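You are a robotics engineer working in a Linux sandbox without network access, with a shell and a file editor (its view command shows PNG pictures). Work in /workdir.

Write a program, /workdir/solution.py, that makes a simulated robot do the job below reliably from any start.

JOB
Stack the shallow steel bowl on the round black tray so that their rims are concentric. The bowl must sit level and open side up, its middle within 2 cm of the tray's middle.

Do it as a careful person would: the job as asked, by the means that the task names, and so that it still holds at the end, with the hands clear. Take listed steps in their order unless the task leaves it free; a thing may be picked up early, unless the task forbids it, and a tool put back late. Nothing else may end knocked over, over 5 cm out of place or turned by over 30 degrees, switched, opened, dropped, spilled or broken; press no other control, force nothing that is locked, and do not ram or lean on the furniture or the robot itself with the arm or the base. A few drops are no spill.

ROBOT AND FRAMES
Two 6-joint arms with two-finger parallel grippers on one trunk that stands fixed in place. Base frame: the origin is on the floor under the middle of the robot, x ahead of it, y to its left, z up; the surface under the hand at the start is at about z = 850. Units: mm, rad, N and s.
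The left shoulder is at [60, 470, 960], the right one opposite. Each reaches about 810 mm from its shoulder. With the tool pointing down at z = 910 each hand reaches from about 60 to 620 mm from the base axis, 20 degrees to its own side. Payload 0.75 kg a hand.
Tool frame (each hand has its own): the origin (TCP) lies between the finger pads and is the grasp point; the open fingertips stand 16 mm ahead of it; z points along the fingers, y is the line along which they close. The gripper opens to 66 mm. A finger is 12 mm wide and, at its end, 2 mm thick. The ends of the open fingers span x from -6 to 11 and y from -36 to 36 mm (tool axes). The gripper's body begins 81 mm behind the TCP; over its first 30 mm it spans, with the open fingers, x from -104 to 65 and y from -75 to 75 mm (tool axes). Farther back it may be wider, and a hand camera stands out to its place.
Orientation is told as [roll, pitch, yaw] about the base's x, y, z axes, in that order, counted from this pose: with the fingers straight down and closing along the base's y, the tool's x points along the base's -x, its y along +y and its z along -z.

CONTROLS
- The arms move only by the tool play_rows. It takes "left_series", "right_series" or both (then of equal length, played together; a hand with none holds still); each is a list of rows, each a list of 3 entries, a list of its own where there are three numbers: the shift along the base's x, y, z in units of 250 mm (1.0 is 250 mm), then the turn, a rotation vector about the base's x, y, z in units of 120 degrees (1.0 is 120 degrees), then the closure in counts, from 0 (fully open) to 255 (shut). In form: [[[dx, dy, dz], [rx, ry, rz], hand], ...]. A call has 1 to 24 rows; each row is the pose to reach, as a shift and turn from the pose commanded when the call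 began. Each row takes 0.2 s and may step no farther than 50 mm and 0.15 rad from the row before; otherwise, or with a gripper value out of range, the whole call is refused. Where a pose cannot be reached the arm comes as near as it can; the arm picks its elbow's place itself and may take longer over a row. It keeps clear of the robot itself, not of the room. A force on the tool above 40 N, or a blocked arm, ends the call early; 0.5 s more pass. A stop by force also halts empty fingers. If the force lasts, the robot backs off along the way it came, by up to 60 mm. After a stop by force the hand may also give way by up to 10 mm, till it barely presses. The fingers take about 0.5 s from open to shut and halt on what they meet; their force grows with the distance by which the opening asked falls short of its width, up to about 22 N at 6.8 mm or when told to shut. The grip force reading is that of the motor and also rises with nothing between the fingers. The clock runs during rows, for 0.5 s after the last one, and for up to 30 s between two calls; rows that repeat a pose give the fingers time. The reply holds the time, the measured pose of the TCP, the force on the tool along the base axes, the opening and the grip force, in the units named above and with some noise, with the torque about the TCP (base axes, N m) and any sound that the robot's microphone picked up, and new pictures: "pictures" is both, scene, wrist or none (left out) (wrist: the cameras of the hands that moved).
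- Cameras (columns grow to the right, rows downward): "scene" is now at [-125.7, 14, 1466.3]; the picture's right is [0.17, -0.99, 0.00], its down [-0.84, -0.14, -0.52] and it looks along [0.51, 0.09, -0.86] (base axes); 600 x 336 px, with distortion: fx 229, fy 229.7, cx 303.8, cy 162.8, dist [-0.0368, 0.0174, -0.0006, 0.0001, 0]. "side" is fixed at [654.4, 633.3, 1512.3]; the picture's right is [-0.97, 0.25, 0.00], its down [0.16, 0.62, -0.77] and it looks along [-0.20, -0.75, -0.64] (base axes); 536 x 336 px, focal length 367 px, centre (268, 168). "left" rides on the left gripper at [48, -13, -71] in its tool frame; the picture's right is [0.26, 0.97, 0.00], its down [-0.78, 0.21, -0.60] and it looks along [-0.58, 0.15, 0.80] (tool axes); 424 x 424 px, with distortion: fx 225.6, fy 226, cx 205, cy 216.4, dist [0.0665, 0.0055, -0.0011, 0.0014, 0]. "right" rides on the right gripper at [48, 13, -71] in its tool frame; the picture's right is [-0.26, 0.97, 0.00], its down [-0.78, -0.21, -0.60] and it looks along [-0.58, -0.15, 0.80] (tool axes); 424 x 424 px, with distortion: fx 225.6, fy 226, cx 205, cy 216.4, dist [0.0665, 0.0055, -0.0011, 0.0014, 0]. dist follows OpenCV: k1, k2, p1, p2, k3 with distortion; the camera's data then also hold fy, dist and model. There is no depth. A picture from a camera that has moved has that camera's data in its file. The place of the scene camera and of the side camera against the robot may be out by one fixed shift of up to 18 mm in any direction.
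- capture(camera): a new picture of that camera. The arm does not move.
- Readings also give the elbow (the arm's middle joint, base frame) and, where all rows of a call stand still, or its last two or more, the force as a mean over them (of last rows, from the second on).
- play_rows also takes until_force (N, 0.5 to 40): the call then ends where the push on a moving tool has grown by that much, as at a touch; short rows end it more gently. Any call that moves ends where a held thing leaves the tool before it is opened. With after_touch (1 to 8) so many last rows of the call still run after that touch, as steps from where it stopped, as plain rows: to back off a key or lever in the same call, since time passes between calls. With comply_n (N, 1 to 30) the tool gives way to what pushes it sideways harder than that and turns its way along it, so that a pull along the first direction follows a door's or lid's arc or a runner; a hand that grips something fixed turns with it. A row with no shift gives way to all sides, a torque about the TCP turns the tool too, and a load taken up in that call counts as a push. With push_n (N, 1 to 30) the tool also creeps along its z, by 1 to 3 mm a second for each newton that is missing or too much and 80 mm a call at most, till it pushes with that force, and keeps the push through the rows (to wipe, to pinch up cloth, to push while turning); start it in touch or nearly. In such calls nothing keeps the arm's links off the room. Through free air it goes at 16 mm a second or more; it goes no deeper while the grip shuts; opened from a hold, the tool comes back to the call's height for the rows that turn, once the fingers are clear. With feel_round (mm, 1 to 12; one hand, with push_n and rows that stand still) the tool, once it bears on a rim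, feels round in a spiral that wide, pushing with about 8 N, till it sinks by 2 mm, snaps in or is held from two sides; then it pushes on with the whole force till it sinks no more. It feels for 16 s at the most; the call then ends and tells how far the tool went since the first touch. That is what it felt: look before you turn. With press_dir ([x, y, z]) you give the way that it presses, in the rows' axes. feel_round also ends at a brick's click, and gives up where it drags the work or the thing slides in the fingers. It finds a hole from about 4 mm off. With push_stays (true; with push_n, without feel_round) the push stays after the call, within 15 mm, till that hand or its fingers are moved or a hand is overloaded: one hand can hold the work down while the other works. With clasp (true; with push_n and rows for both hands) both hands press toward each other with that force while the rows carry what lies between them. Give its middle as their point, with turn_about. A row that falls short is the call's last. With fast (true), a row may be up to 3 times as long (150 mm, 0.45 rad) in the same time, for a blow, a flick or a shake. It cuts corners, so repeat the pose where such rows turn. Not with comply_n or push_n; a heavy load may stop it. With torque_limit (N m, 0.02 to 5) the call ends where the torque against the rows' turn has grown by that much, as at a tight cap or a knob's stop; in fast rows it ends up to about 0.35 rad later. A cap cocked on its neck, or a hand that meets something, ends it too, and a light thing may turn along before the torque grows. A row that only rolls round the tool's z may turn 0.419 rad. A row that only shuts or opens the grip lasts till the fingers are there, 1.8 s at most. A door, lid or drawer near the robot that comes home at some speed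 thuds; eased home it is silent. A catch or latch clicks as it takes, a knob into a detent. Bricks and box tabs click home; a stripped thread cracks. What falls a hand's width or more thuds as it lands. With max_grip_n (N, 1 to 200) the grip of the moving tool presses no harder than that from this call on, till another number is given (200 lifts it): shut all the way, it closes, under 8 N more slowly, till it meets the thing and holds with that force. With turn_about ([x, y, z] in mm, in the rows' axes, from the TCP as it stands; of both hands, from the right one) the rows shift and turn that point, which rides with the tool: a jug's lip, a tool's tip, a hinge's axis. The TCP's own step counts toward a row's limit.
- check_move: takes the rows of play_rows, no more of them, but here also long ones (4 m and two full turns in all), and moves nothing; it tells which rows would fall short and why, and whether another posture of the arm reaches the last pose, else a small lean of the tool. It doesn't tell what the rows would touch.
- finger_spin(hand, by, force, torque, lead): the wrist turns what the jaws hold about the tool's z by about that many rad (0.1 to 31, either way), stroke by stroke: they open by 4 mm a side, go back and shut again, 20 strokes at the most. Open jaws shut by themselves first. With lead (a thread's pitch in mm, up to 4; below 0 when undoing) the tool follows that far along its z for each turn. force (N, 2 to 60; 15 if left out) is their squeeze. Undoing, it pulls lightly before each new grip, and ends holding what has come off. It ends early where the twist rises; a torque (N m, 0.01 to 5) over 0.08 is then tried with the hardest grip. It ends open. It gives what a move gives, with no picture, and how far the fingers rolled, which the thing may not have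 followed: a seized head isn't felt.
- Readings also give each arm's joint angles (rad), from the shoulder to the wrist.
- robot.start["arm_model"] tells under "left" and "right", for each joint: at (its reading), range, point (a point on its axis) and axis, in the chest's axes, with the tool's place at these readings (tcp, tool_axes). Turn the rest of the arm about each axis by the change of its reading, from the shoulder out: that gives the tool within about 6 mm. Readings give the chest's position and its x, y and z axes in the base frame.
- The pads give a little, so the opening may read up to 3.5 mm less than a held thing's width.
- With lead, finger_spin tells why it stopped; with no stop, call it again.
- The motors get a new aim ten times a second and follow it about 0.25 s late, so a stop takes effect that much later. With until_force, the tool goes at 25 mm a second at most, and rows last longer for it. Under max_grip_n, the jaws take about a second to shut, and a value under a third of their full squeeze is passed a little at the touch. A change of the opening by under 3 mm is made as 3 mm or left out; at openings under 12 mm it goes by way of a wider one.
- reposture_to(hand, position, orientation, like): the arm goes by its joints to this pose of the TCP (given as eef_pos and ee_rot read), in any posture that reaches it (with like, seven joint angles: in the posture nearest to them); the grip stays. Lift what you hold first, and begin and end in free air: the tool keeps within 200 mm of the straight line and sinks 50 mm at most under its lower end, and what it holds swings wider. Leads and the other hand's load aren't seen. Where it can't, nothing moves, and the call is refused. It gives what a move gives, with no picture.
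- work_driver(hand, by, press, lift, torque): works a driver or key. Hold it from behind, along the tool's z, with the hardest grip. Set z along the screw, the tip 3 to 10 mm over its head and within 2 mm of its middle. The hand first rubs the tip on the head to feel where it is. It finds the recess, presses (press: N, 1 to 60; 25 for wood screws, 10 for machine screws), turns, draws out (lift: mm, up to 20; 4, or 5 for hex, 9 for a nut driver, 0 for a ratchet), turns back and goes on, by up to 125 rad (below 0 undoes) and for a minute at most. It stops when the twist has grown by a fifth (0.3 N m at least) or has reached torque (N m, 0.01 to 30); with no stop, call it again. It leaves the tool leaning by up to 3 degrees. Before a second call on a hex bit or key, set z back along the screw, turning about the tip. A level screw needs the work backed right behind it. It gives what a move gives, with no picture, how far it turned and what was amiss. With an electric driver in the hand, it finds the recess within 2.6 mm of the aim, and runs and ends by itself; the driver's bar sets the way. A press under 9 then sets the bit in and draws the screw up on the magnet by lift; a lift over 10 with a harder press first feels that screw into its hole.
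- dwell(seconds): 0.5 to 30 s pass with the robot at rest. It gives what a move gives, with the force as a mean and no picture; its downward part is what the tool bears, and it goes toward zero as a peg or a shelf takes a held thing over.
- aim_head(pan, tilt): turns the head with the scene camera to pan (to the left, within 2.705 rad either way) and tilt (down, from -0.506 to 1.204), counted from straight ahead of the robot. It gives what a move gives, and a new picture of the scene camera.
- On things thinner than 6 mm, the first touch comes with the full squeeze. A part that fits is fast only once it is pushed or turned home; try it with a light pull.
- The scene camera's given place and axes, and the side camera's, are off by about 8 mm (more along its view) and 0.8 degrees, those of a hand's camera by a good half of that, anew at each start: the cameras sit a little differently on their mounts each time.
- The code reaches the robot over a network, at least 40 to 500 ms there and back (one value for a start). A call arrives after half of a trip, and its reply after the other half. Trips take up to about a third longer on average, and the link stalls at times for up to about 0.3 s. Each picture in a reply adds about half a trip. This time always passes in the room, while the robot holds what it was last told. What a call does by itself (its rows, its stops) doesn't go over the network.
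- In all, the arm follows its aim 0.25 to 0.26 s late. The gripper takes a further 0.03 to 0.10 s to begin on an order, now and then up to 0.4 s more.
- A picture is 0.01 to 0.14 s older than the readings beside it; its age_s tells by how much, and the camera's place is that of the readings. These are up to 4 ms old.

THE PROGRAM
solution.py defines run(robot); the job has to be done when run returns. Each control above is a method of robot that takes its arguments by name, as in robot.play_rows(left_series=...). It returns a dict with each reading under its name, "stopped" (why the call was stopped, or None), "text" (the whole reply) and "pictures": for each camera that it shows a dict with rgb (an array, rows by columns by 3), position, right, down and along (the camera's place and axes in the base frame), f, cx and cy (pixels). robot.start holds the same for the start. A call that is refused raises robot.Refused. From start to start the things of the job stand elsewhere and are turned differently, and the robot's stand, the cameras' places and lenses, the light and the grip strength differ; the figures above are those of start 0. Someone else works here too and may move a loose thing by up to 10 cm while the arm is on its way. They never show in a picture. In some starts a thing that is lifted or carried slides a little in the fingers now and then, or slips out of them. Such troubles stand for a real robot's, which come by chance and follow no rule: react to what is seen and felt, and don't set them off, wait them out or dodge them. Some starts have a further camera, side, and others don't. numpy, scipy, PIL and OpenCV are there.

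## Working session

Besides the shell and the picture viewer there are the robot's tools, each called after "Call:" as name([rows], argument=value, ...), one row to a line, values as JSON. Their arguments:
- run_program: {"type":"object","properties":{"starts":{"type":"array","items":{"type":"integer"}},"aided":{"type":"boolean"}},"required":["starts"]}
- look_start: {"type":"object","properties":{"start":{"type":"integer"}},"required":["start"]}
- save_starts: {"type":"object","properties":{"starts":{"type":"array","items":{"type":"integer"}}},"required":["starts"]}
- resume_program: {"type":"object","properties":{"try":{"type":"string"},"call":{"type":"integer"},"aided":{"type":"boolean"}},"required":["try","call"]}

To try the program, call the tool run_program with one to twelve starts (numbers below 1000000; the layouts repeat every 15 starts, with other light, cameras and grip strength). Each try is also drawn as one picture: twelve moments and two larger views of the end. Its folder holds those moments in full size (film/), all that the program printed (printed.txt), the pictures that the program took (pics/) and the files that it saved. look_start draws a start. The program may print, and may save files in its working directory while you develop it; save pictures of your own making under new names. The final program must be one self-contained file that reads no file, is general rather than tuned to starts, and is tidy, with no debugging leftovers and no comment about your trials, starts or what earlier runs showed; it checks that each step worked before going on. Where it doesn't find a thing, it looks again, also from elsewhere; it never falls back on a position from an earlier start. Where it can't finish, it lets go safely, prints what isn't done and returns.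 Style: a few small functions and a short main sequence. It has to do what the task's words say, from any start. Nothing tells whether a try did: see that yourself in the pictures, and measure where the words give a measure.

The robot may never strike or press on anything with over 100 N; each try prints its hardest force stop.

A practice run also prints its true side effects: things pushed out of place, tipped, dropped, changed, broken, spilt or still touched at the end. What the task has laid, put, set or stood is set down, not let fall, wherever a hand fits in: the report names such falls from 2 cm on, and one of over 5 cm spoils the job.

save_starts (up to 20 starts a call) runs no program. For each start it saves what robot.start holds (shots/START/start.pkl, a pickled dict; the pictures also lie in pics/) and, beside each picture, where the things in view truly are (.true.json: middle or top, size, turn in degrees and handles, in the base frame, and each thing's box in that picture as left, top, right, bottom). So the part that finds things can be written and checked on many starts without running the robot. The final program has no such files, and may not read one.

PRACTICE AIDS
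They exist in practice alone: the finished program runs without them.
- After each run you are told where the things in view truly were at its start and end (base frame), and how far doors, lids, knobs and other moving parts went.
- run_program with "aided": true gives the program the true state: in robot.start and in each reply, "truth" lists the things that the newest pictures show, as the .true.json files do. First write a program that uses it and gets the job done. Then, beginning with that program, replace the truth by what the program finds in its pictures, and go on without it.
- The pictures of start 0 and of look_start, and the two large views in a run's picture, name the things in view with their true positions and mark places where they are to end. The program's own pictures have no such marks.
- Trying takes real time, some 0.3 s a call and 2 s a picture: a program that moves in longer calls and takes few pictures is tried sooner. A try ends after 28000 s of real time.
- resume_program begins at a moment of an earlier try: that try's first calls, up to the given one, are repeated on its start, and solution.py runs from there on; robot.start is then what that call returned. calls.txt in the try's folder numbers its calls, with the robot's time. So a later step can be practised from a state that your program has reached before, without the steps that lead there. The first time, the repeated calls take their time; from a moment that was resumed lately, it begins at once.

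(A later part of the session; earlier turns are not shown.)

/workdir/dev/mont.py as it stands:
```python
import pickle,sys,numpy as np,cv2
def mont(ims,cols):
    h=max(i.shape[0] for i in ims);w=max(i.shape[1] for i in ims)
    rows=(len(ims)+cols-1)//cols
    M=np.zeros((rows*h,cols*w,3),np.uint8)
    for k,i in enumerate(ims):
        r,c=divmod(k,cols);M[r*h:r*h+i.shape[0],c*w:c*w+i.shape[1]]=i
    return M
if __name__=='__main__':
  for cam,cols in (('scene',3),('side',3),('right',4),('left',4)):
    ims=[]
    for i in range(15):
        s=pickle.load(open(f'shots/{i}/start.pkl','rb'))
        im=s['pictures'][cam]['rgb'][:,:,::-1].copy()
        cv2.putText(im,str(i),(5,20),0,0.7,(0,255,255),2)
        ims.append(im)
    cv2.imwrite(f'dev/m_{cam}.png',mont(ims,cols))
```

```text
carry left t 63.6 at [444.4 243.3 930.2] err [-0.6 -0.2  0.9] [0.  0.1 0.2] F [15.2, -8.7, -3.9] gap 2.4 32.9 None
carry left t 64.8 at [464.8 289.3 930.1] err [ 0.1 -0.1  0.8] [-0.1  0.1 -0.1] F [17.3, -7.7, -3.2] gap 2.4 33.2 None
over left t 65.7 at [465.5 291.8 928.7] err [ 0.8  2.4 -0.6] [ 0.1 -0.2  0.5] F [16.9, -7.9, -4.3] gap 2.4 33.2 None
   truth over [('bowl', [551.0, 267.0, 917.0], 5), ('tray', [544.0, 254.0, 862.0], 0)]
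down20 left t 67.1 at [465.6 288.7 926.8] err [ 0.9 -0.7 11.5] [-0.7 -1.3 -0.1] F [6.7, -3.4, 2.4] gap 2.4 33.2 None
down12 left t 68.7 at [464.6 288.4 914.1] err [-0.1 -1.   6.8] [-0.5 -0.8 -0.3] F [0.8, -2.3, 5.9] gap 2.4 33.3 None
   truth down12 [('bowl', [551.0, 262.0, 903.0], 5), ('tray', [544.0, 254.0, 862.0], 0)]
down8 left t 69.9 at [464.3 289.9 901.8] err [-0.4  0.5 -1.5] [0.2 0.1 0.2] F [-3.2, 2.0, 2.2] gap 2.4 32.6 None
down4 left t 70.8 at [464.9 289.1 900.1] err [ 0.2 -0.3  0.8] [ 0.  -0.2 -0.1] F [1.2, -2.8, 5.0] gap 2.4 33.0 None
down0 left t 71.9 at [464.  289.3 895.8] err [-0.7 -0.1  0.5] [ 0.  -0.2 -0.3] F [-8.1, 1.7, 2.1] gap 2.4 32.4 None
down-4 left t 72.9 at [465.  288.7 894.3] err [ 0.3 -0.7  3. ] [-0.3 -0.3 -0.1] F [-8.9, 2.3, 7.4] gap 2.4 32.8 None
down-8 left t 74.1 at [467.7 287.7 892.6] err [ 3.  -1.7  5.3] [-0.3 -1.  -0.1] F [-7.0, 2.7, 9.7] gap 2.4 32.6 None
open left t 75.8 at [465.5 289.  885.5] err [-2.2  1.3 -7.1] [0.3 1.  0.3] F [1.9, -1.1, 6.3] gap 50.4 0.1 None
out left t 77.8 at [438.2 301.3 970.4] err [ -1.6   1.  -18.1] [ 0.9  2.1 -0. ] F [1.8, -0.4, -10.3] gap 50.4 0.0 None
check left t 79.4 at [ 422.   238.2 1053.3] err [ 3.7 -0.7 -0.3] [0.5 0.2 0.3] F [1.1, 0.9, -9.1] gap 65.5 0.0 None
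   truth check [('bowl', [556.0, 260.0, 880.0], 0), ('tray', [544.0, 254.0, 862.0], 0)]
park left t 82.2 at [ 272.   469.  1112.8] err [ 2.  -1.  12.8] [-3.   2.2  0.1] F [4.8, -1.7, -5.0] gap 65.5 0.1 None
   truth survey [('bowl', [556.0, 260.0, 880.0], 0), ('tray', [544.0, 254.0, 862.0], 0)]

start 14: the program ran to its end; ended at 116 s after 60 calls; force stops 0; side effects: none; picture: runs/003_start14/film.png
truly, at the start (base frame, mm): garnish bowl middle [349.0, -182.0, 876.0], turned -14.0 degrees; round tray middle [441.0, 150.0, 862.0], turned 175.0 degrees; coaster middle [539.0, -150.0, 853.0], turned -90.0 degrees
truly, at the end (base frame, mm): garnish bowl middle [441.0, 136.0, 880.0], turned 25.0 degrees; round tray middle [441.0, 150.0, 862.0], turned 175.0 degrees; shaker lid middle [580.0, -450.0, 1004.0], turned -90.0 degrees; shaker tin middle [580.0, -450.0, 920.0], turned -90.0 degrees; sponge middle [540.0, -620.0, 866.0]
, ('tray', [441.0, 150.0, 862.0], 0)]
carry left t 85.0 at [289.3 -12.5 938.1] err [-0.7 -4.1  8.8] [-0.7 -0.4 -0.1] F [8.8, -19.2, -2.6] gap 3.2 32.7 None
carry left t 86.5 at [308.3  35.6 932.6] err [ 1.  -0.5  3.3] [-0.1 -0.2  0. ] F [9.3, -18.0, -3.1] gap 3.2 33.3 None
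carry left t 87.9 at [323.4  80.3 932.3] err [-0.9  0.4  3. ] [ 0.2 -0.2  0. ] F [10.1, -15.6, -2.3] gap 3.2 32.9 None
carry left t 89.3 at [343.3 123.  932. ] err [2.3 0.2 2.7] [-0.3  0.1 -0.2] F [10.5, -14.4, -4.5] gap 3.2 32.8 None
carry left t 90.7 at [356.3 164.2 930.1] err [-1.4 -0.6  0.8] [-0.  -0.   0.1] F [10.6, -13.2, -2.9] gap 3.2 32.9 None
carry left t 92.0 at [375.1 205.3 931.2] err [ 0.6 -0.5  1.9] [ 0.1 -0.4  0.1] F [12.0, -11.2, -3.2] gap 3.2 33.1 None
over left t 93.0 at [375.5 206.3 931. ] err [1.  0.5 1.7] [-0.2 -0.1  0. ] F [9.3, -9.3, -3.9] gap 3.2 33.1 None
   truth over [('bowl', [440.0, 144.0, 918.0], 4), ('tray', [441.0, 150.0, 862.0], 0)]
down20 left t 94.9 at [374.7 207.  925.3] err [ 0.2  1.2 10. ] [-1. -1.  0.] F [3.4, -2.8, 3.8] gap 3.0 32.8 None
down12 left t 96.7 at [374.8 206.2 911.3] err [0.3 0.4 4. ] [-0.5 -0.5  0.1] F [2.1, 0.7, 5.6] gap 3.0 32.7 None
   truth down12 [('bowl', [438.0, 142.0, 899.0], 5), ('tray', [441.0, 150.0, 862.0], 0)]
down8 left t 98.3 at [373.8 206.9 902.3] err [-0.7  1.1 -1. ] [-0.1  0.1  0.3] F [0.7, -0.5, 4.9] gap 3.0 33.1 None
down4 left t 99.5 at [373.1 207.2 898.2] err [-1.4  1.4 -1.1] [ 0.6  0.3 -0.1] F [-1.9, 3.9, 3.6] gap 2.9 32.8 None
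down0 left t 100.7 at [374.9 204.2 897.5] err [ 0.4 -1.6  2.2] [-0.4 -0.3 -0.1] F [1.6, -0.8, 5.7] gap 2.9 33.3 None
down-4 left t 102.1 at [375.8 204.3 893.9] err [ 1.3 -1.5  2.6] [-0.4 -0.2 -0.1] F [-4.4, 2.4, 7.7] gap 2.9 33.1 None
down-8 left t 103.5 at [378.4 203.9 892.6] err [ 3.9 -1.9  5.3] [-0.5 -0.8  0. ] F [-0.5, 0.8, 15.1] gap 2.9 32.9 None
open left t 106.7 at [378.7 203.7 892.8] err [ 0.3 -0.2  0.2] [-0.1 -0.1 -0. ] F [-4.1, 2.5, -2.0] gap 50.6 0.1 None
out left t 108.9 at [351.2 226.2 971. ] err [ -5.1   3.8 -24.2] [2.4 2.6 0.1] F [2.3, 0.7, -10.3] gap 50.6 0.1 None
check left t 110.7 at [ 400.1  267.3 1054.9] err [ 0.5 -2.4  1.3] [-0.3  0.1  0. ] F [0.9, -2.1, -6.8] gap 65.6 0.1 None
   truth check [('bowl', [441.0, 136.0, 880.0], 0), ('tray', [441.0, 150.0, 862.0], 0)]
park left t 115.4 at [ 272.9  469.3 1107.8] err [ 2.9 -0.7  7.8] [ 2.7  2.  -0.6] F [3.1, -0.7, -5.6] gap 65.6 0.1 None
   truth survey [('bowl', [441.0, 136.0, 880.0], 0), ('tray', [441.0, 150.0, 862.0], 0)]
```

```bash
cd /workdir; grep -n -E "MOVED|!!|sound|lost" runs/003_*/printed.txt | cut -c1-250; grep -E "truth" runs/003_start9/printed.txt | cut -c1-70; grep -B6 -A3 '!!' runs/003_start9/printed.txt | cut -c1-220; grep -h "truth lift" runs/003_*/printed.txt | cut -c1-60 | tr '\n' ' '
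```

```text
runs/003_start14/printed.txt:10:MOVED
runs/003_start14/printed.txt:11:lost right t 17.4 at [ 267.3 -263.2  941.7] err [-0.1  0.  -0.1] [-0.1  0.   0. ] F [0.2, -2.5, 0.7] gap 49.9 0.1 None
runs/003_start14/printed.txt:12:   truth lost [('bowl', [334.0, -238.0, 876.0], 0), ('tray', [441.0, 150.0, 862.0], 0)]
runs/003_start4/printed.txt:10:MOVED
runs/003_start4/printed.txt:11:lost left t 13.8 at [267.1  49.5 942. ] err [ 0.   0.3 -0.5] [ 0.1  0.1 -0. ] F [1.7, -5.1, 5.8] gap 50.0 0.1 None
runs/003_start4/printed.txt:12:   truth lost [('bowl', [371.0, -98.0, 876.0], 0), ('tray', [432.0, 324.0, 862.0], 0)]
runs/003_start9/printed.txt:42:MOVED
runs/003_start9/printed.txt:43:lost left t 52.5 at [338.9  23.3 944.7] err [ 0.   0.1 -0.5] [0. 0. 0.] F [-0.3, -1.6, 4.7] gap 50.0 0.1 None
runs/003_start9/printed.txt:44:   truth lost [('bowl', [378.0, -153.0, 876.0], 0), ('tray', [401.0, 252.0, 862.0], 0)]
   truth start [('bowl', [321.0, -250.0, 876.0], 0), ('tray', [401.0, 
   truth survey [('bowl', [321.0, -250.0, 876.0], 0), ('tray', [401.0,
   truth view [('bowl', [321.0, -250.0, 876.0], 0), ('tray', [401.0, 2
   truth pre+ [('bowl', [321.0, -250.0, 876.0], 0), ('tray', [401.0, 2
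   truth in+ [('bowl', [321.0, -250.0, 876.0], 0), ('tray', [401.0, 25
   truth lift+ [('bowl', [318.0, -245.0, 918.0], 4), ('tray', [401.0, 
   truth over [('bowl', [396.0, -75.0, 919.0], 4), ('tray', [401.0, 25
   truth down12 [('bowl', [398.0, -77.0, 895.0], 4), ('tray', [401.0, 
   truth check [('bowl', [399.0, -73.0, 876.0], 0), ('tray', [401.0, 2
   truth survey [('bowl', [399.0, -73.0, 876.0], 0), ('tray', [401.0, 
   truth view [('bowl', [399.0, -73.0, 876.0], 0), ('tray', [401.0, 25
   truth pre+ [('bowl', [378.0, -153.0, 876.0], 0), ('tray', [401.0, 2
   truth lost [('bowl', [378.0, -153.0, 876.0], 0), ('tray', [401.0, 2
   truth survey [('bowl', [378.0, -153.0, 876.0], 0), ('tray', [401.0,
   truth view [('bowl', [378.0, -153.0, 876.0], 0), ('tray', [401.0, 2
   truth pre+ [('bowl', [378.0, -153.0, 876.0], 0), ('tray', [401.0, 2
   truth in+ [('bowl', [378.0, -153.0, 876.0], 0), ('tray', [401.0, 25
   truth lift+ [('bowl', [374.0, -150.0, 919.0], 3), ('tray', [401.0, 
   truth over [('bowl', [397.0, -78.0, 919.0], 3), ('tray', [401.0, 25
   truth down12 [('bowl', [397.0, -79.0, 894.0], 3), ('tray', [401.0, 
   truth check [('bowl', [401.0, -79.0, 876.0], 0), ('tray', [401.0, 2
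   truth survey [('bowl', [401.0, -79.0, 876.0], 0), ('tray', [401.0, 
   truth view [('bowl', [401.0, -79.0, 876.0], 0), ('tray', [401.0, 25
   truth pre+ [('bowl', [401.0, -79.0, 876.0], 0), ('tray', [401.0, 25
   truth in+ [('bowl', [401.0, -79.0, 876.0], 0), ('tray', [401.0, 252
   truth lift+ [('bowl', [402.0, -83.0, 916.0], 3), ('tray', [401.0, 2
   truth over [('bowl', [402.0, 253.0, 922.0], 4), ('tray', [401.0, 25
   truth down12 [('bowl', [403.0, 251.0, 898.0], 4), ('tray', [401.0, 
   truth check [('bowl', [407.0, 249.0, 880.0], 0), ('tray', [401.0, 2
   truth survey [('bowl', [407.0, 249.0, 880.0], 0), ('tray', [401.0, 
   truth lift+ [('bowl', [384.0, -232.0, 921.0], 5), ('tray'    truth lift+ [('bowl', [287.0, -136.0, 917.0], 4), ('tray'    truth lift+ [('bowl', [301.0, -243.0, 915.0], 2), ('tray'    truth lift+ [('bowl', [398.0, -64.0, 910.0], 0), ('tray',    truth lift+ [('bowl', [424.0, -273.0, 915.0], 4), ('tray'    truth lift+ [('bowl', [411.0, -71.0, 916.0], 4), ('tray',    truth lift+ [('bowl', [624.0, -162.0, 919.0], 4), ('tray'    truth lift+ [('bowl', [408.0, -70.0, 916.0], 5), ('tray',    truth lift+ [('bowl', [332.0, -229.0, 922.0], 7), ('tray'    truth lift+ [('bowl', [302.0, -139.0, 911.0], 3), ('tray'    truth lift+ [('bowl', [412.0, -88.0, 918.0], 4), ('tray',    truth lift+ [('bowl', [369.0, -100.0, 917.0], 2), ('tray'    truth lift+ [('bowl', [390.0, -30.0, 916.0], 2), ('tray',    truth lift+ [('bowl', [393.0, -158.0, 913.0], 3), ('tray'    truth lift+ [('bowl', [420.0, -82.0, 920.0], 4), ('tray',    truth lift+ [('bowl', [353.0, -202.0, 916.0], 3), ('tray'    truth lift+ [('bowl', [403.0, -91.0, 919.0], 5), ('tray',    truth lift+ [('bowl', [419.0, -236.0, 913.0], 3), ('tray'    truth lift+ [('bowl', [329.0, -157.0, 902.0], 2), ('tray'    truth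 lift+ [('bowl', [318.0, -245.0, 918.0], 4), ('tray'    truth lift+ [('bowl', [374.0, -150.0, 919.0], 3), ('tray'    truth lift+ [('bowl', [402.0, -83.0, 916.0], 3), ('tray', 
```

```bash
cd /workdir; cat > dev/data.py <<'E'
import pickle,glob,numpy as np,sys,cv2
sys.path.insert(0,'dev')
from mont import mont
def items(pat='runs/00[23]_*'):
    for d in sorted(glob.glob(pat)):
        T={}
        for k,(tag,r) in enumerate(pickle.load(open(d+'/log.pkl','rb'))):
            for t in r.get('truth') or []: T[t['name']]=t
            for c,p in r['pictures'].items():
                yield dict(run=d[5:],k=k,tag=tag,cam=c,pic=p,r=r,bowl=T.get('garnish bowl'),tray=T.get('round tray'))
def label(it,im=None,txt=''):
    im=it['pic']['rgb'][:,:,::-1].copy() if im is None else im
    cv2.putText(im,f"{it['run'][4:]} {it['tag']} {it['cam']} {txt}",(5,18),0,.55,(0,255,255),2);return im
if __name__=='__main__':
    I=list(items('runs/003*'))
    A=[label(i) for i in I if i['tag']=='check' and i['cam']=='left']+[label(i) for i in I if i['tag']=='lift+'][:8]
    cv2.imwrite('dev/w.png',mont(A,5))
E
python3 dev/data.py
```

```text
(no output)
```

View /workdir/dev/w.png

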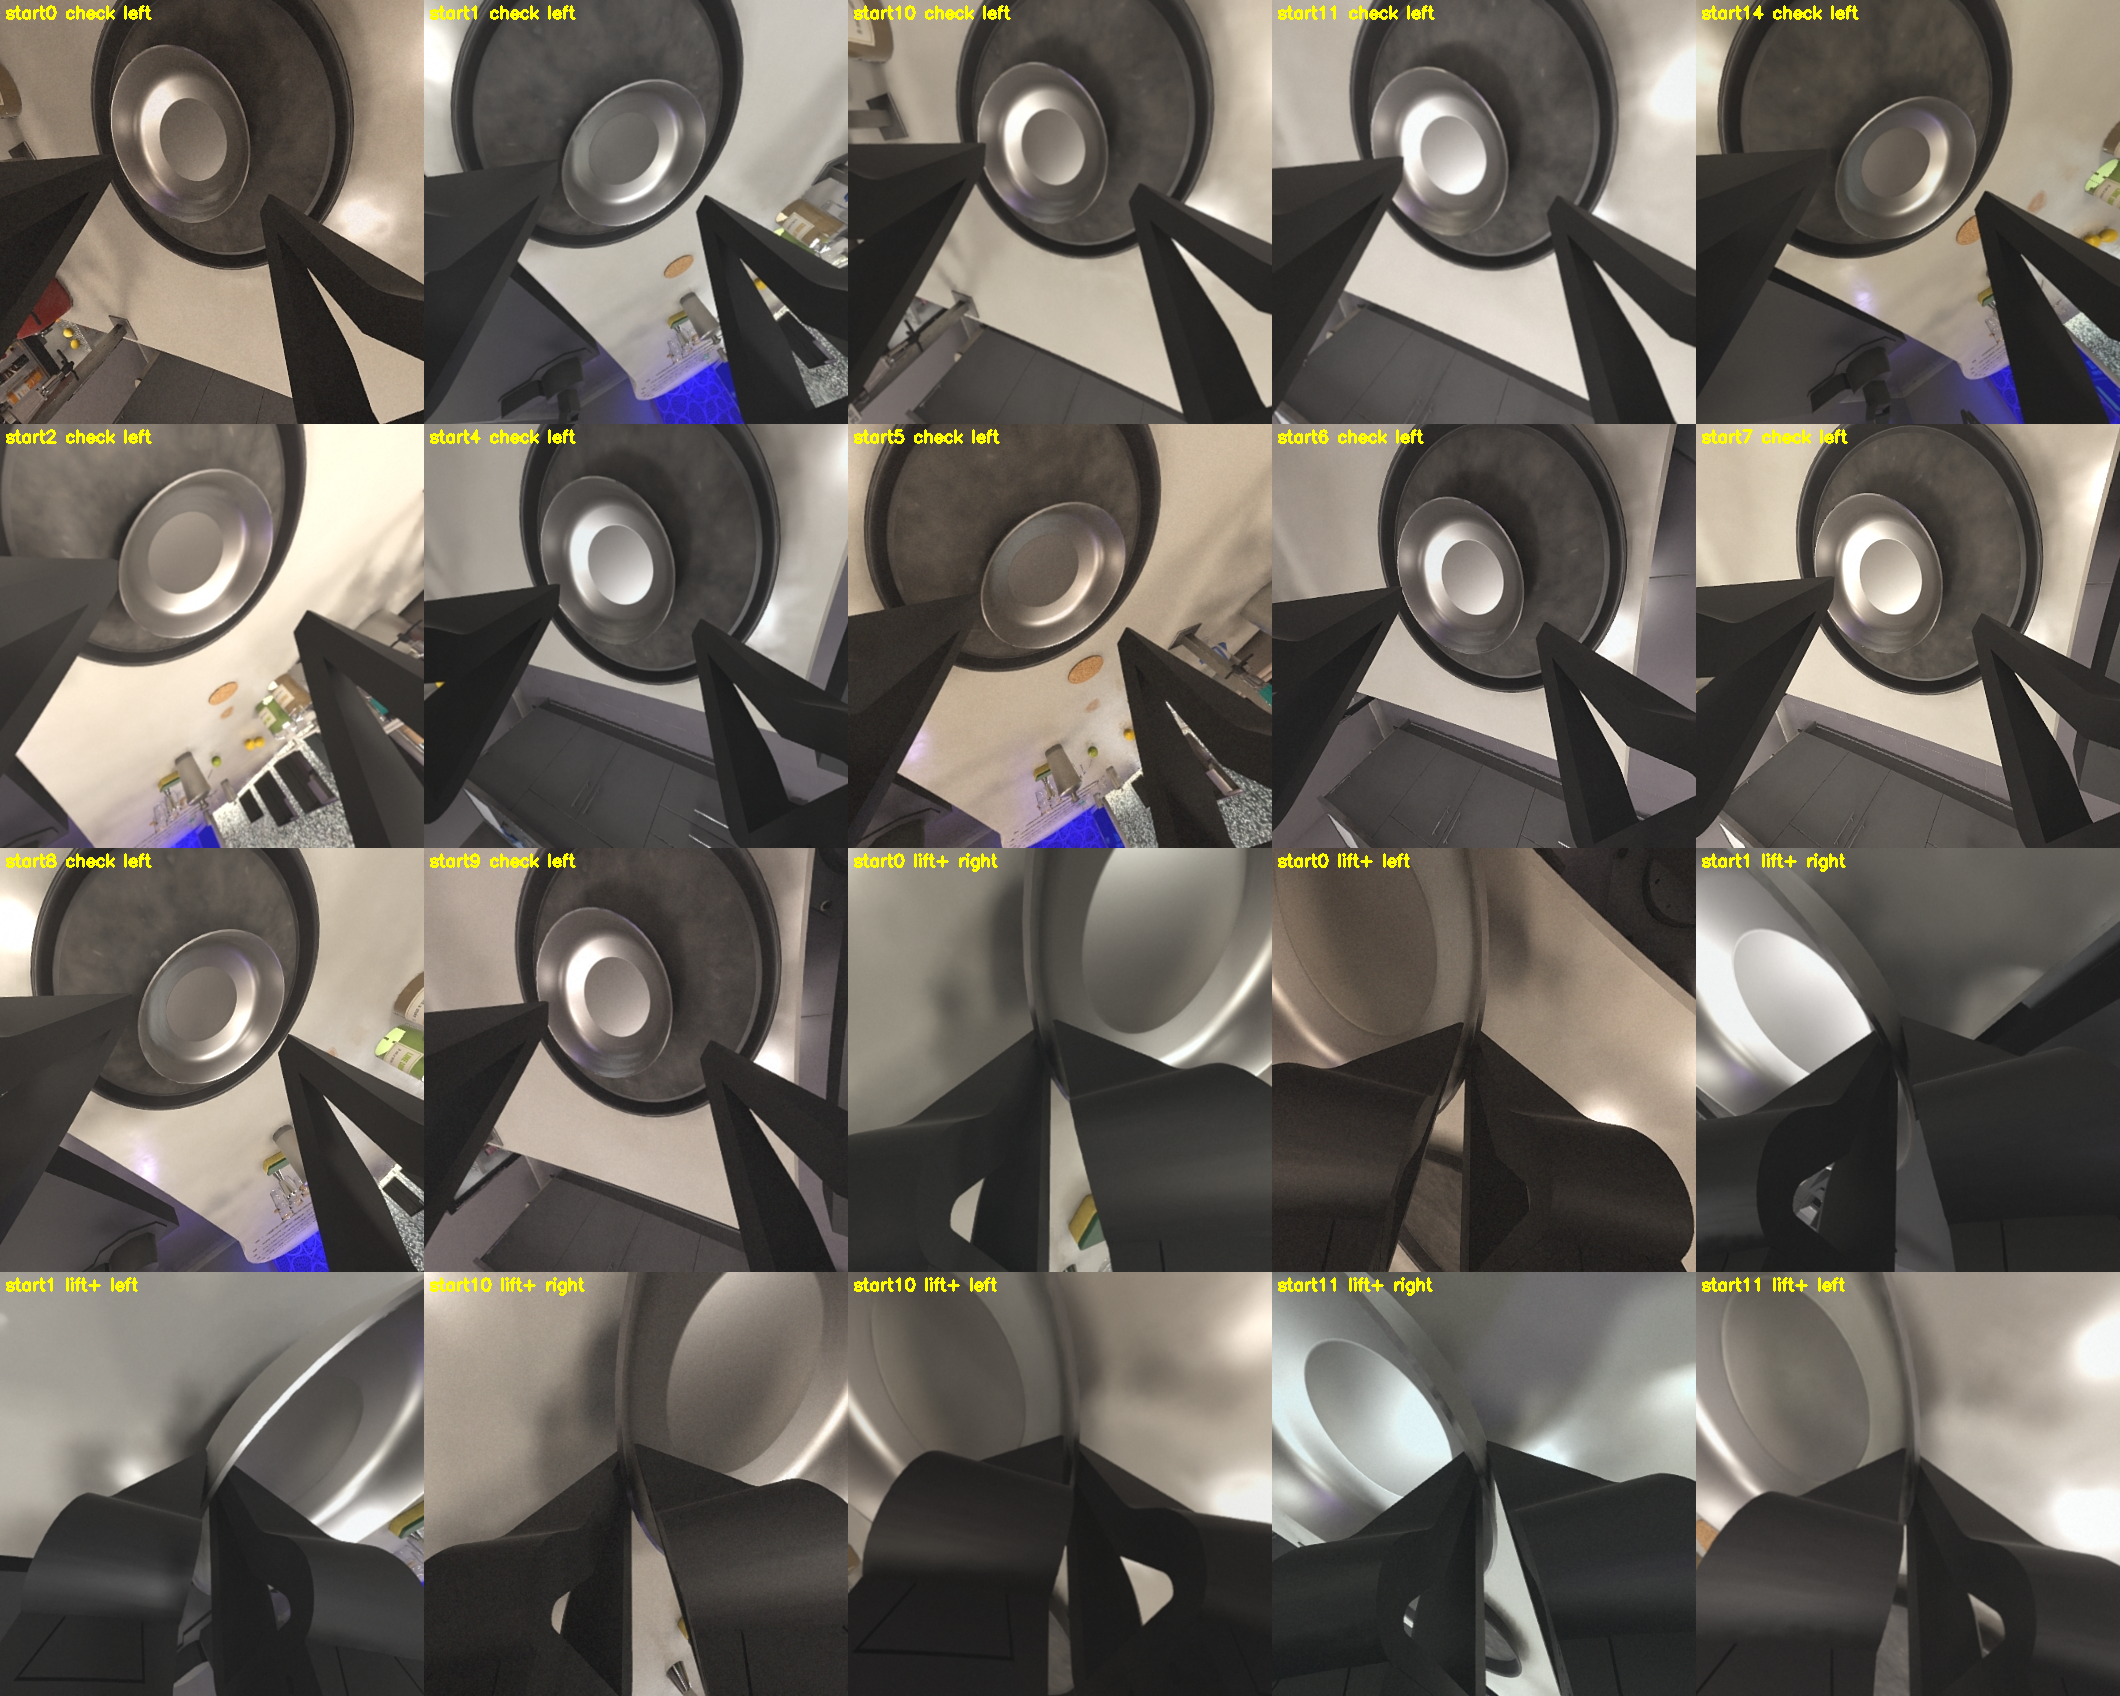

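```bash
cd /workdir; cat > dev/vis.py <<'E'
import cv2, numpy as np
from collections import namedtuple
from scipy.optimize import least_squares
from scipy.spatial.transform import Rotation

UP = np.array([0.0, 0.0, 1.0])
TABLE_Z = 850.0
# Circles that show on a thing: radius, height over its foot, and the kind of edge
# (0: any sharp edge, +1: darker inside, -1: darker outside).
BOWL = ((92.5, 51.0, 0), (51.0, 9.5, 0))
TRAY = ((173.0, 24.0, 1), (160.0, 4.0, -1))
Fit = namedtuple("Fit", "foot normal score")

def unit(v):
    return v / (np.linalg.norm(v, axis=-1, keepdims=True) + 1e-9)

def project(pic, points):
    d = points - pic["position"]
    depth = np.maximum(d @ pic["along"], 1.0)
    x, y = (np.clip(d @ pic[axis] / depth, -2, 2) for axis in ("right", "down"))
    k1, k2, p1, p2, k3 = pic.get("dist", np.zeros(5))
    r2 = x * x + y * y
    gain = 1 + r2 * (k1 + r2 * (k2 + r2 * k3))
    u = x * gain + 2 * p1 * x * y + p2 * (r2 + 2 * x * x)
    v = y * gain + 2 * p2 * x * y + p1 * (r2 + 2 * y * y)
    return np.stack([pic["cx"] + pic["f"] * u, pic["cy"] + pic.get("fy", pic["f"]) * v], -1)

def sample(image, pixels):
    return cv2.remap(image, pixels.astype(np.float32), None, cv2.INTER_LINEAR)

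def edge_field(rgb):
    light = np.log(rgb.astype(np.float32) + 50)
    fine = cv2.GaussianBlur(light, (0, 0), 0.8)
    band = fine - cv2.GaussianBlur(light, (0, 0), 3.0)
    gx, gy = (cv2.Sobel(band, cv2.CV_32F, i, 1 - i) / 8 for i in (1, 0))
    xx, yy, xy = (gx * gx).mean(2), (gy * gy).mean(2), (gx * gy).mean(2)
    peak = cv2.dilate(xx + yy, np.ones((5, 5))) + 0.008 ** 2
    sx, sy = (cv2.Sobel(fine.mean(2), cv2.CV_32F, i, 1 - i) / 8 for i in (1, 0))
    step = np.sqrt(cv2.dilate(sx * sx + sy * sy, np.ones((5, 5))) + 0.05 ** 2)
    return np.dstack([(xx - yy) / peak, 2 * xy / peak, sx / step, sy / step])

def outline(pic, shape, poses, per_mm=1.0):
    """Pixels, outward normals and edge kinds of a shape at poses (x, y, z, lean x, lean y)."""
    normal = unit(np.c_[poses[:, 3:], np.ones(len(poses))])[:, None]
    u = unit(np.cross([0, 1, 0], normal))
    v = np.cross(normal, u)
    pixels, outward, kinds = [], [], []
    for radius, height, kind in shape:
        a = np.linspace(0, 2 * np.pi, int(radius * per_mm), endpoint=False)[:, None]
        ring = project(pic, poses[:, None, :3] + height * normal + radius * (np.cos(a) * u + np.sin(a) * v))
        tangent = unit(np.roll(ring, -1, 1) - np.roll(ring, 1, 1))
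        pixels.append(ring)
        outward.append(tangent[..., ::-1] * [-1, 1])
        kinds += [kind] * len(a)
    return np.hstack(pixels), np.hstack(outward), np.array(kinds)

def support(field, pixels, outward, kinds):
    f, nx, ny = sample(field, pixels), outward[..., 0], outward[..., 1]
    plain = f[..., 0] * (nx * nx - ny * ny) + f[..., 1] * 2 * nx * ny
    return np.where(kinds == 0, plain, kinds * (f[..., 2] * nx + f[..., 3] * ny))

def refine(pic, field, shape, pose, prior, spread, widths):
    for width in widths:
        pixels, outward, kinds = outline(pic, shape, pose[None])
        shifts = np.linspace(-width, width, 25)[:, None]
        found = support(field, pixels + shifts[..., None] * outward, outward, kinds)
        best = (found * (1 - 0.5 * (shifts / width) ** 2)).argmax(0)
        edges, weight = pixels + shifts[best] * outward, found.max(0).clip(0)
        for _ in range(3):
            steps = np.diag(spread) * 0.01
            miss = ((outline(pic, shape, np.vstack([pose, pose + steps]))[0] - edges) * outward).sum(-1)
            slope = (miss[1:] - miss[0]).T / 0.01
            w = weight ** 2 / (1 + (miss[0] / (0.4 * width)) ** 2) * 0.3
            pose = pose - spread * np.linalg.solve(slope.T @ (slope * w[:, None]) + np.eye(5), slope.T @ (w * miss[0]) + (pose - prior) / spread)
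    return pose

def find(pic, shape, centre, span, spread, normal=UP, keep=8, heights=(0,)):
    field = edge_field(pic["rgb"])
    pixel = np.linalg.norm(centre - pic["position"]) / pic["f"]
    blur = max(1.2, 2.5 / pixel)
    step = blur * pixel * 1.3
    prior = np.r_[centre, normal[:2] / normal[2]]
    span = np.broadcast_to(span, 2)
    offsets = np.stack(np.meshgrid(np.arange(-span[0], span[0] + 1, step), np.arange(-span[1], span[1] + 1, step), heights, 0, 0), -1).reshape(-1, 5)
    offsets[:, 2] -= offsets[:, :2] @ prior[3:]
    poses = prior + offsets
    soft = cv2.GaussianBlur(field, (0, 0), blur)
    scores = np.concatenate([support(soft, *outline(pic, shape, part, 0.4)).mean(1) for part in np.array_split(poses, len(poses) // 4000 + 1)])
    fits = []
    for _ in range(keep):
        start = poses[scores.argmax()]
        scores[np.linalg.norm(poses - start, axis=1) < 2.5 * step] = -9
        pose = refine(pic, field, shape, start, np.r_[start[:2], prior[2:]], np.r_[100, 100, spread, ][[0,1,2,3,3]], blur * np.array([3, 3, 2, 2, 1.5, 1.5, 1, 1]))
        fits.append(Fit(pose[:3], unit(np.r_[pose[3:], 1]), support(field, *outline(pic, shape, pose[None])).mean()))
    return max(fits, key=lambda fit: fit.score)

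def draw(pic,shape,fit,im=None,k=3,col=(0,255,0)):
    if im is None: im=cv2.resize(pic['rgb'][:,:,::-1],None,fx=k,fy=k,interpolation=cv2.INTER_CUBIC)
    uv=outline(pic,shape,np.r_[fit.foot,fit.normal[:2]/fit.normal[2]][None],.7)[0][0]
    for u in uv: cv2.circle(im,(int((u[0]+.5)*k),int((u[1]+.5)*k)),1,col,-1)
    return im,uv
def level(fit,tcp):
    R=Rotation.align_vectors([UP],[fit.normal])[0]
    return tcp+R.apply(fit.foot-tcp),R
E
cat > dev/t_wrist.py <<'E'
import sys,time;sys.path.insert(0,'dev')
from vis import *
from data import *
np.set_printoptions(precision=1,suppress=True,linewidth=170)
rng=np.random.default_rng(0);ims=[];last=None;line='';t0=time.time();n=0
for it in items('runs/003*'):
    if it['cam']=='scene' or it['tag'] not in('view','pre+','in+','check'): continue
    tr=np.array(it['bowl']['centre'])-[0,0,26];tcp=np.array(it['r'][it['cam']+'_eef_pos'])
    if it['tag'] in('view','check'):
        f=find(it['pic'],BOWL,tr+np.r_[rng.normal(0,15,2),0],120,(15,.07),heights=(-14,0,14))
    else:
        f=find(it['pic'],BOWL,last.foot,110,(6,.02),normal=last.normal)
    last=f;p,R=level(f,tcp);n+=1
    if it['tag']=='view': print(line);line=f"{it['run'][9:]:3}{it['cam'][0]}"
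    line+=f" |{it['tag'][:3]} {np.round(p-tr).astype(int)} {np.degrees(f.normal[:2])} {f.score:.2f}"
    ims.append(label(it,cv2.resize(draw(it['pic'],BOWL,f,k=2)[0],(424,424),interpolation=cv2.INTER_AREA),f'{f.score:.2f}'))
print(line,(time.time()-t0)/n)
cv2.imwrite('dev/w.png',mont(ims[:20],5))
E
python3 dev/t_wrist.py
```

```text
0  r |vie [  1 -10   1] [4.7 0.7] 0.61 |pre [ 0 -9 -2] [4.1 0.3] 0.39 |in+ [  0 -12  -1] [3.9 0.9] 0.28 |che [  4 -11   0] [3.9 2.6] 0.59
0  l |vie [9 2 7] [ 1.8 -1.3] 0.57 |pre [8 2 5] [ 1.7 -1.3] 0.28 |in+ [7 2 3] [ 2.1 -1. ] 0.21 |che [1 6 5] [0.6 0.3] 0.57
1  r |vie [ 6 -8  9] [ 0.5 -3.7] 0.60 |pre [ 1 -9  4] [ 1.5 -3.6] 0.30 |in+ [  3 -10   6] [ 2.4 -3. ] 0.29 |che [ 6 -8  8] [ 1.3 -3.7] 0.63
1  l |vie [ -6 -11   8] [-2.7  0.3] 0.53 |pre [ -9 -10   5] [-2.   1.7] 0.35 |in+ [ -9 -11   3] [-2.2  2.1] 0.22 |che [-2  1  7] [-2.8 -0.5] 0.59
10 r |vie [ 2 -6  7] [ 1.6 -2.5] 0.56 |pre [ 3 -6  3] [ 0.9 -1.3] 0.32 |in+ [ 2 -5  3] [ 0.9 -0.9] 0.23 |che [ 3 -4  7] [ 2.  -1.3] 0.54
10 l |vie [-5 -4  3] [ 0.9 -1.1] 0.57 |pre [-7  0  2] [ 0.4 -0.9] 0.27 |in+ [-6  1  0] [ 0.3 -1.1] 0.20 |che [-10  -5   1] [-0.8 -0.3] 0.57
11 r |vie [  0 -11   2] [ 0.9 -3. ] 0.57 |pre [ -2 -13  -1] [ 1.1 -3.2] 0.36 |in+ [ -1 -11   0] [ 1.8 -2.2] 0.27 |che [  3 -10   3] [ 1.8 -2.4] 0.58
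11 l |vie [-2 -5  4] [-1.3 -2.5] 0.58 |pre [-7  3 -1] [-2.2 -1.3] 0.27 |in+ [-6  2  0] [-1.5 -2. ] 0.21 |che [-6 -7  4] [-1.8 -2.6] 0.55
14 r |vie [-1 -3 -5] [ 3.2 -3.2] 0.65 |pre [  0  -9 -10] [ 3.7 -2.2] 0.35
14 r |vie [0 6 1] [ 3.4 -2.1] 0.61 |pre [  0  -8 -10] [ 3.8 -2. ] 0.44 |in+ [  4 -11 -11] [ 3.3 -1.8] 0.24 |che [-1 -4 -4] [ 3.5 -2.9] 0.59
14 l |vie [-3  4 10] [0.3 0.3] 0.55 |pre [1 6 4] [1. 1.] 0.36 |in+ [3 5 3] [1.1 1.3] 0.23 |che [-4  8  7] [-0.2  2.1] 0.58
2  l |vie [ 6 13 14] [-1.3 -4.8] 0.56 |pre [ 1 11 13] [-1.6 -4.1] 0.30 |in+ [ 0 11  8] [-1.7 -2.5] 0.24 |che [-14  13  11] [ 1.6 -3.2] 0.54
4  l |vie [11  6  0] [ 3.8 -0.1] 0.59 |pre [14  9 -2] [3.2 0. ] 0.25
4  l |vie [10  6  0] [ 3.8 -0. ] 0.59 |pre [12  8 -4] [3.1 0.7] 0.32 |in+ [11  7 -5] [3.3 0.4] 0.23 |che [-3  9 -5] [0.9 2.2] 0.53
5  l |vie [-8 -5  4] [-2.2 -2.3] 0.54 |pre [-10  -6   2] [-1.8 -1.6] 0.40 |in+ [-10  -7   1] [-1.8 -1.1] 0.23 |che [-7 -5  4] [-0.7 -2.4] 0.56
6  r |vie [7 0 4] [-0.9  1. ] 0.54 |pre [-1 -1 -5] [-1.6  1. ] 0.36 |in+ [-1  1 -1] [-0.3  1.6] 0.19 |che [5 1 4] [-0.7  1.2] 0.53
6  l |vie [14 12 -4] [ 3.6 -1.6] 0.55 |pre [15 15 -4] [ 3.9 -0.9] 0.36 |in+ [14 14 -7] [ 2.8 -0.8] 0.23 |che [ 2 13 -5] [2.5 0.3] 0.56
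7  r |vie [ 3 -3  4] [ 1.9 -0.4] 0.53 |pre [ 0 -5 -4] [ 0.1 -0.8] 0.33 |in+ [ 3 -5 -2] [ 0.8 -0.1] 0.27 |che [ 4 -2  4] [ 2.  -0.4] 0.54
7  l |vie [ 7  7 -3] [ 0.6 -2.6] 0.54 |pre [ 1  8 -8] [-0.1 -2. ] 0.33 |in+ [ 1  6 -7] [ 0.7 -3. ] 0.24 |che [ 0  6 -5] [-0.2 -2. ] 0.49
8  r |vie [ -3 -11   3] [-1.9  1. ] 0.60 |pre [-4 -6  0] [-1.6  0.1] 0.39 |in+ [-4 -5  2] [-1.   1.3] 0.29 |che [  0 -10   3] [-2.4  0.8] 0.60
8  l |vie [ 2  2 15] [2.6 2.2] 0.57 |pre [ 4  3 11] [2.5 2.4] 0.22 |in+ [ 5  3 10] [2.9 2.3] 0.20 |che [0 7 9] [0.1 3.9] 0.57
9  r |vie [10 -1  4] [0.4 0.4] 0.50 |pre [ 6 -2 -2] [-0.4  1.3] 0.35 |in+ [ 5 -2 -4] [-0.4  1.4] 0.25 |che [9 0 3] [0.2 0.5] 0.51
9  l |vie [1 3 9] [ 1.3 -1. ] 0.53 |pre [-5  8 11] [ 1.5 -1.2] 0.17
9  r |vie [ 9 -1  1] [-0.   0.4] 0.49 |pre [ 4 -3 -6] [-1.2  0.3] 0.37 |in+ [ 4 -1 -3] [-0.4  1.1] 0.20 |che [9 0 2] [0.1 0.5] 0.52
9  l |vie [1 3 9] [ 1.3 -1.2] 0.55 |pre [-2  5  7] [ 1.  -1.2] 0.27 |in+ [-2  5  6] [ 1.3 -1.1] 0.21 |che [-6  2  5] [-0.3 -0.4] 0.54 0.1596704417086662
```

```bash
cd /workdir; cat > dev/t_tray.py <<'E'
import sys,time;sys.path.insert(0,'dev')
from vis import *
from data import *
np.set_printoptions(precision=1,suppress=True,linewidth=170)
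ims=[];prof=[]
for it in items('runs/003*'):
    if it['cam']!='left' or it['tag']!='check': continue
    tr=np.array(it['bowl']['centre'])-[0,0,26];tt=np.array(it['tray']['centre'])-[0,0,12];pic=it['pic']
    f=find(pic,BOWL,tr,60,(15,.07),heights=(-14,0,14))
    g=find(pic,TRAY[:1],f.foot-4*f.normal,70,(3,.01),normal=f.normal)
    print(it['run'],(g.foot-f.foot)-(tt-tr),np.degrees(g.normal-f.normal)[:2],round(g.score,2))
    F=edge_field(pic['rgb']);pose=np.r_[g.foot,g.normal[:2]/g.normal[2]][None]
    prof.append([[support(F,*outline(pic,((r,h,-1),),pose)).mean() for r in range(146,170,2)] for h in range(0,14,2)])
    im,_=draw(pic,TRAY,g,k=2);draw(pic,BOWL,f,im,k=2)
    ims.append(label(it,im[:600]))
print(list(range(146,170,2)));print(np.mean(prof,0)*100)
cv2.imwrite('dev/w.png',mont(ims[:4],2))
E
python3 dev/t_tray.py
```

```text
003_start0 [ 1.1 -0.1 -2.2] [ 0.2 -0. ] 0.6
003_start1 [ 2.4 -2.5 -3.3] [ 0.  -0.3] 0.62
003_start10 [ 2.4  0.6 -3.9] [0.3 0.1] 0.58
003_start11 [ 2.7  1.7 -4. ] [0.2 0.1] 0.58
003_start14 [ 1.2 -2.4 -3.1] [ 0.1 -0.4] 0.62
003_start2 [-1.   1.4 -2.5] [0.  0.1] 0.48
003_start4 [ 0.4  0.8 -2.8] [0.4 0.1] 0.59
003_start5 [ 2.4 -1.9 -3.6] [ 0.  -0.2] 0.62
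003_start6 [ 1.4  0.4 -2.3] [0.2 0.1] 0.63
003_start7 [ 1.1  1.3 -1.7] [0.3 0.1] 0.61
003_start8 [ 1.5 -2.7 -2.6] [-0.  -0.1] 0.61
003_start9 [ 1.8  0.8 -2.3] [0.3 0.1] 0.59
[146, 148, 150, 152, 154, 156, 158, 160, 162, 164, 166, 168]
[[  0.8   2.    3.3   3.1  -2.6   6.2  19.7  19.   23.2  28.7  20.1   6.2]
 [  1.6   3.1   4.4   3.6  -1.2  11.3  20.2  28.   32.5  25.6  11.3  -1.6]
 [  2.6   4.4   5.2   4.6   3.9  12.9  25.5  41.9  29.5  15.2   3.2  -5.9]
 [  4.    5.3   6.5   8.4   7.8  16.   39.3  42.   16.9   6.4  -0.8  -7.8]
 [  5.2   6.8   9.8  13.1  10.4  27.3  45.1  28.3   7.    2.4  -2.6  -9.4]
 [  6.9  10.3  14.   16.9  18.   34.7  33.3  17.2   2.3   0.5  -4.  -10.8]
 [ 10.5  14.7  18.3  22.6  24.3  28.   20.   11.9   0.1  -1.   -5.3 -12. ]]
```

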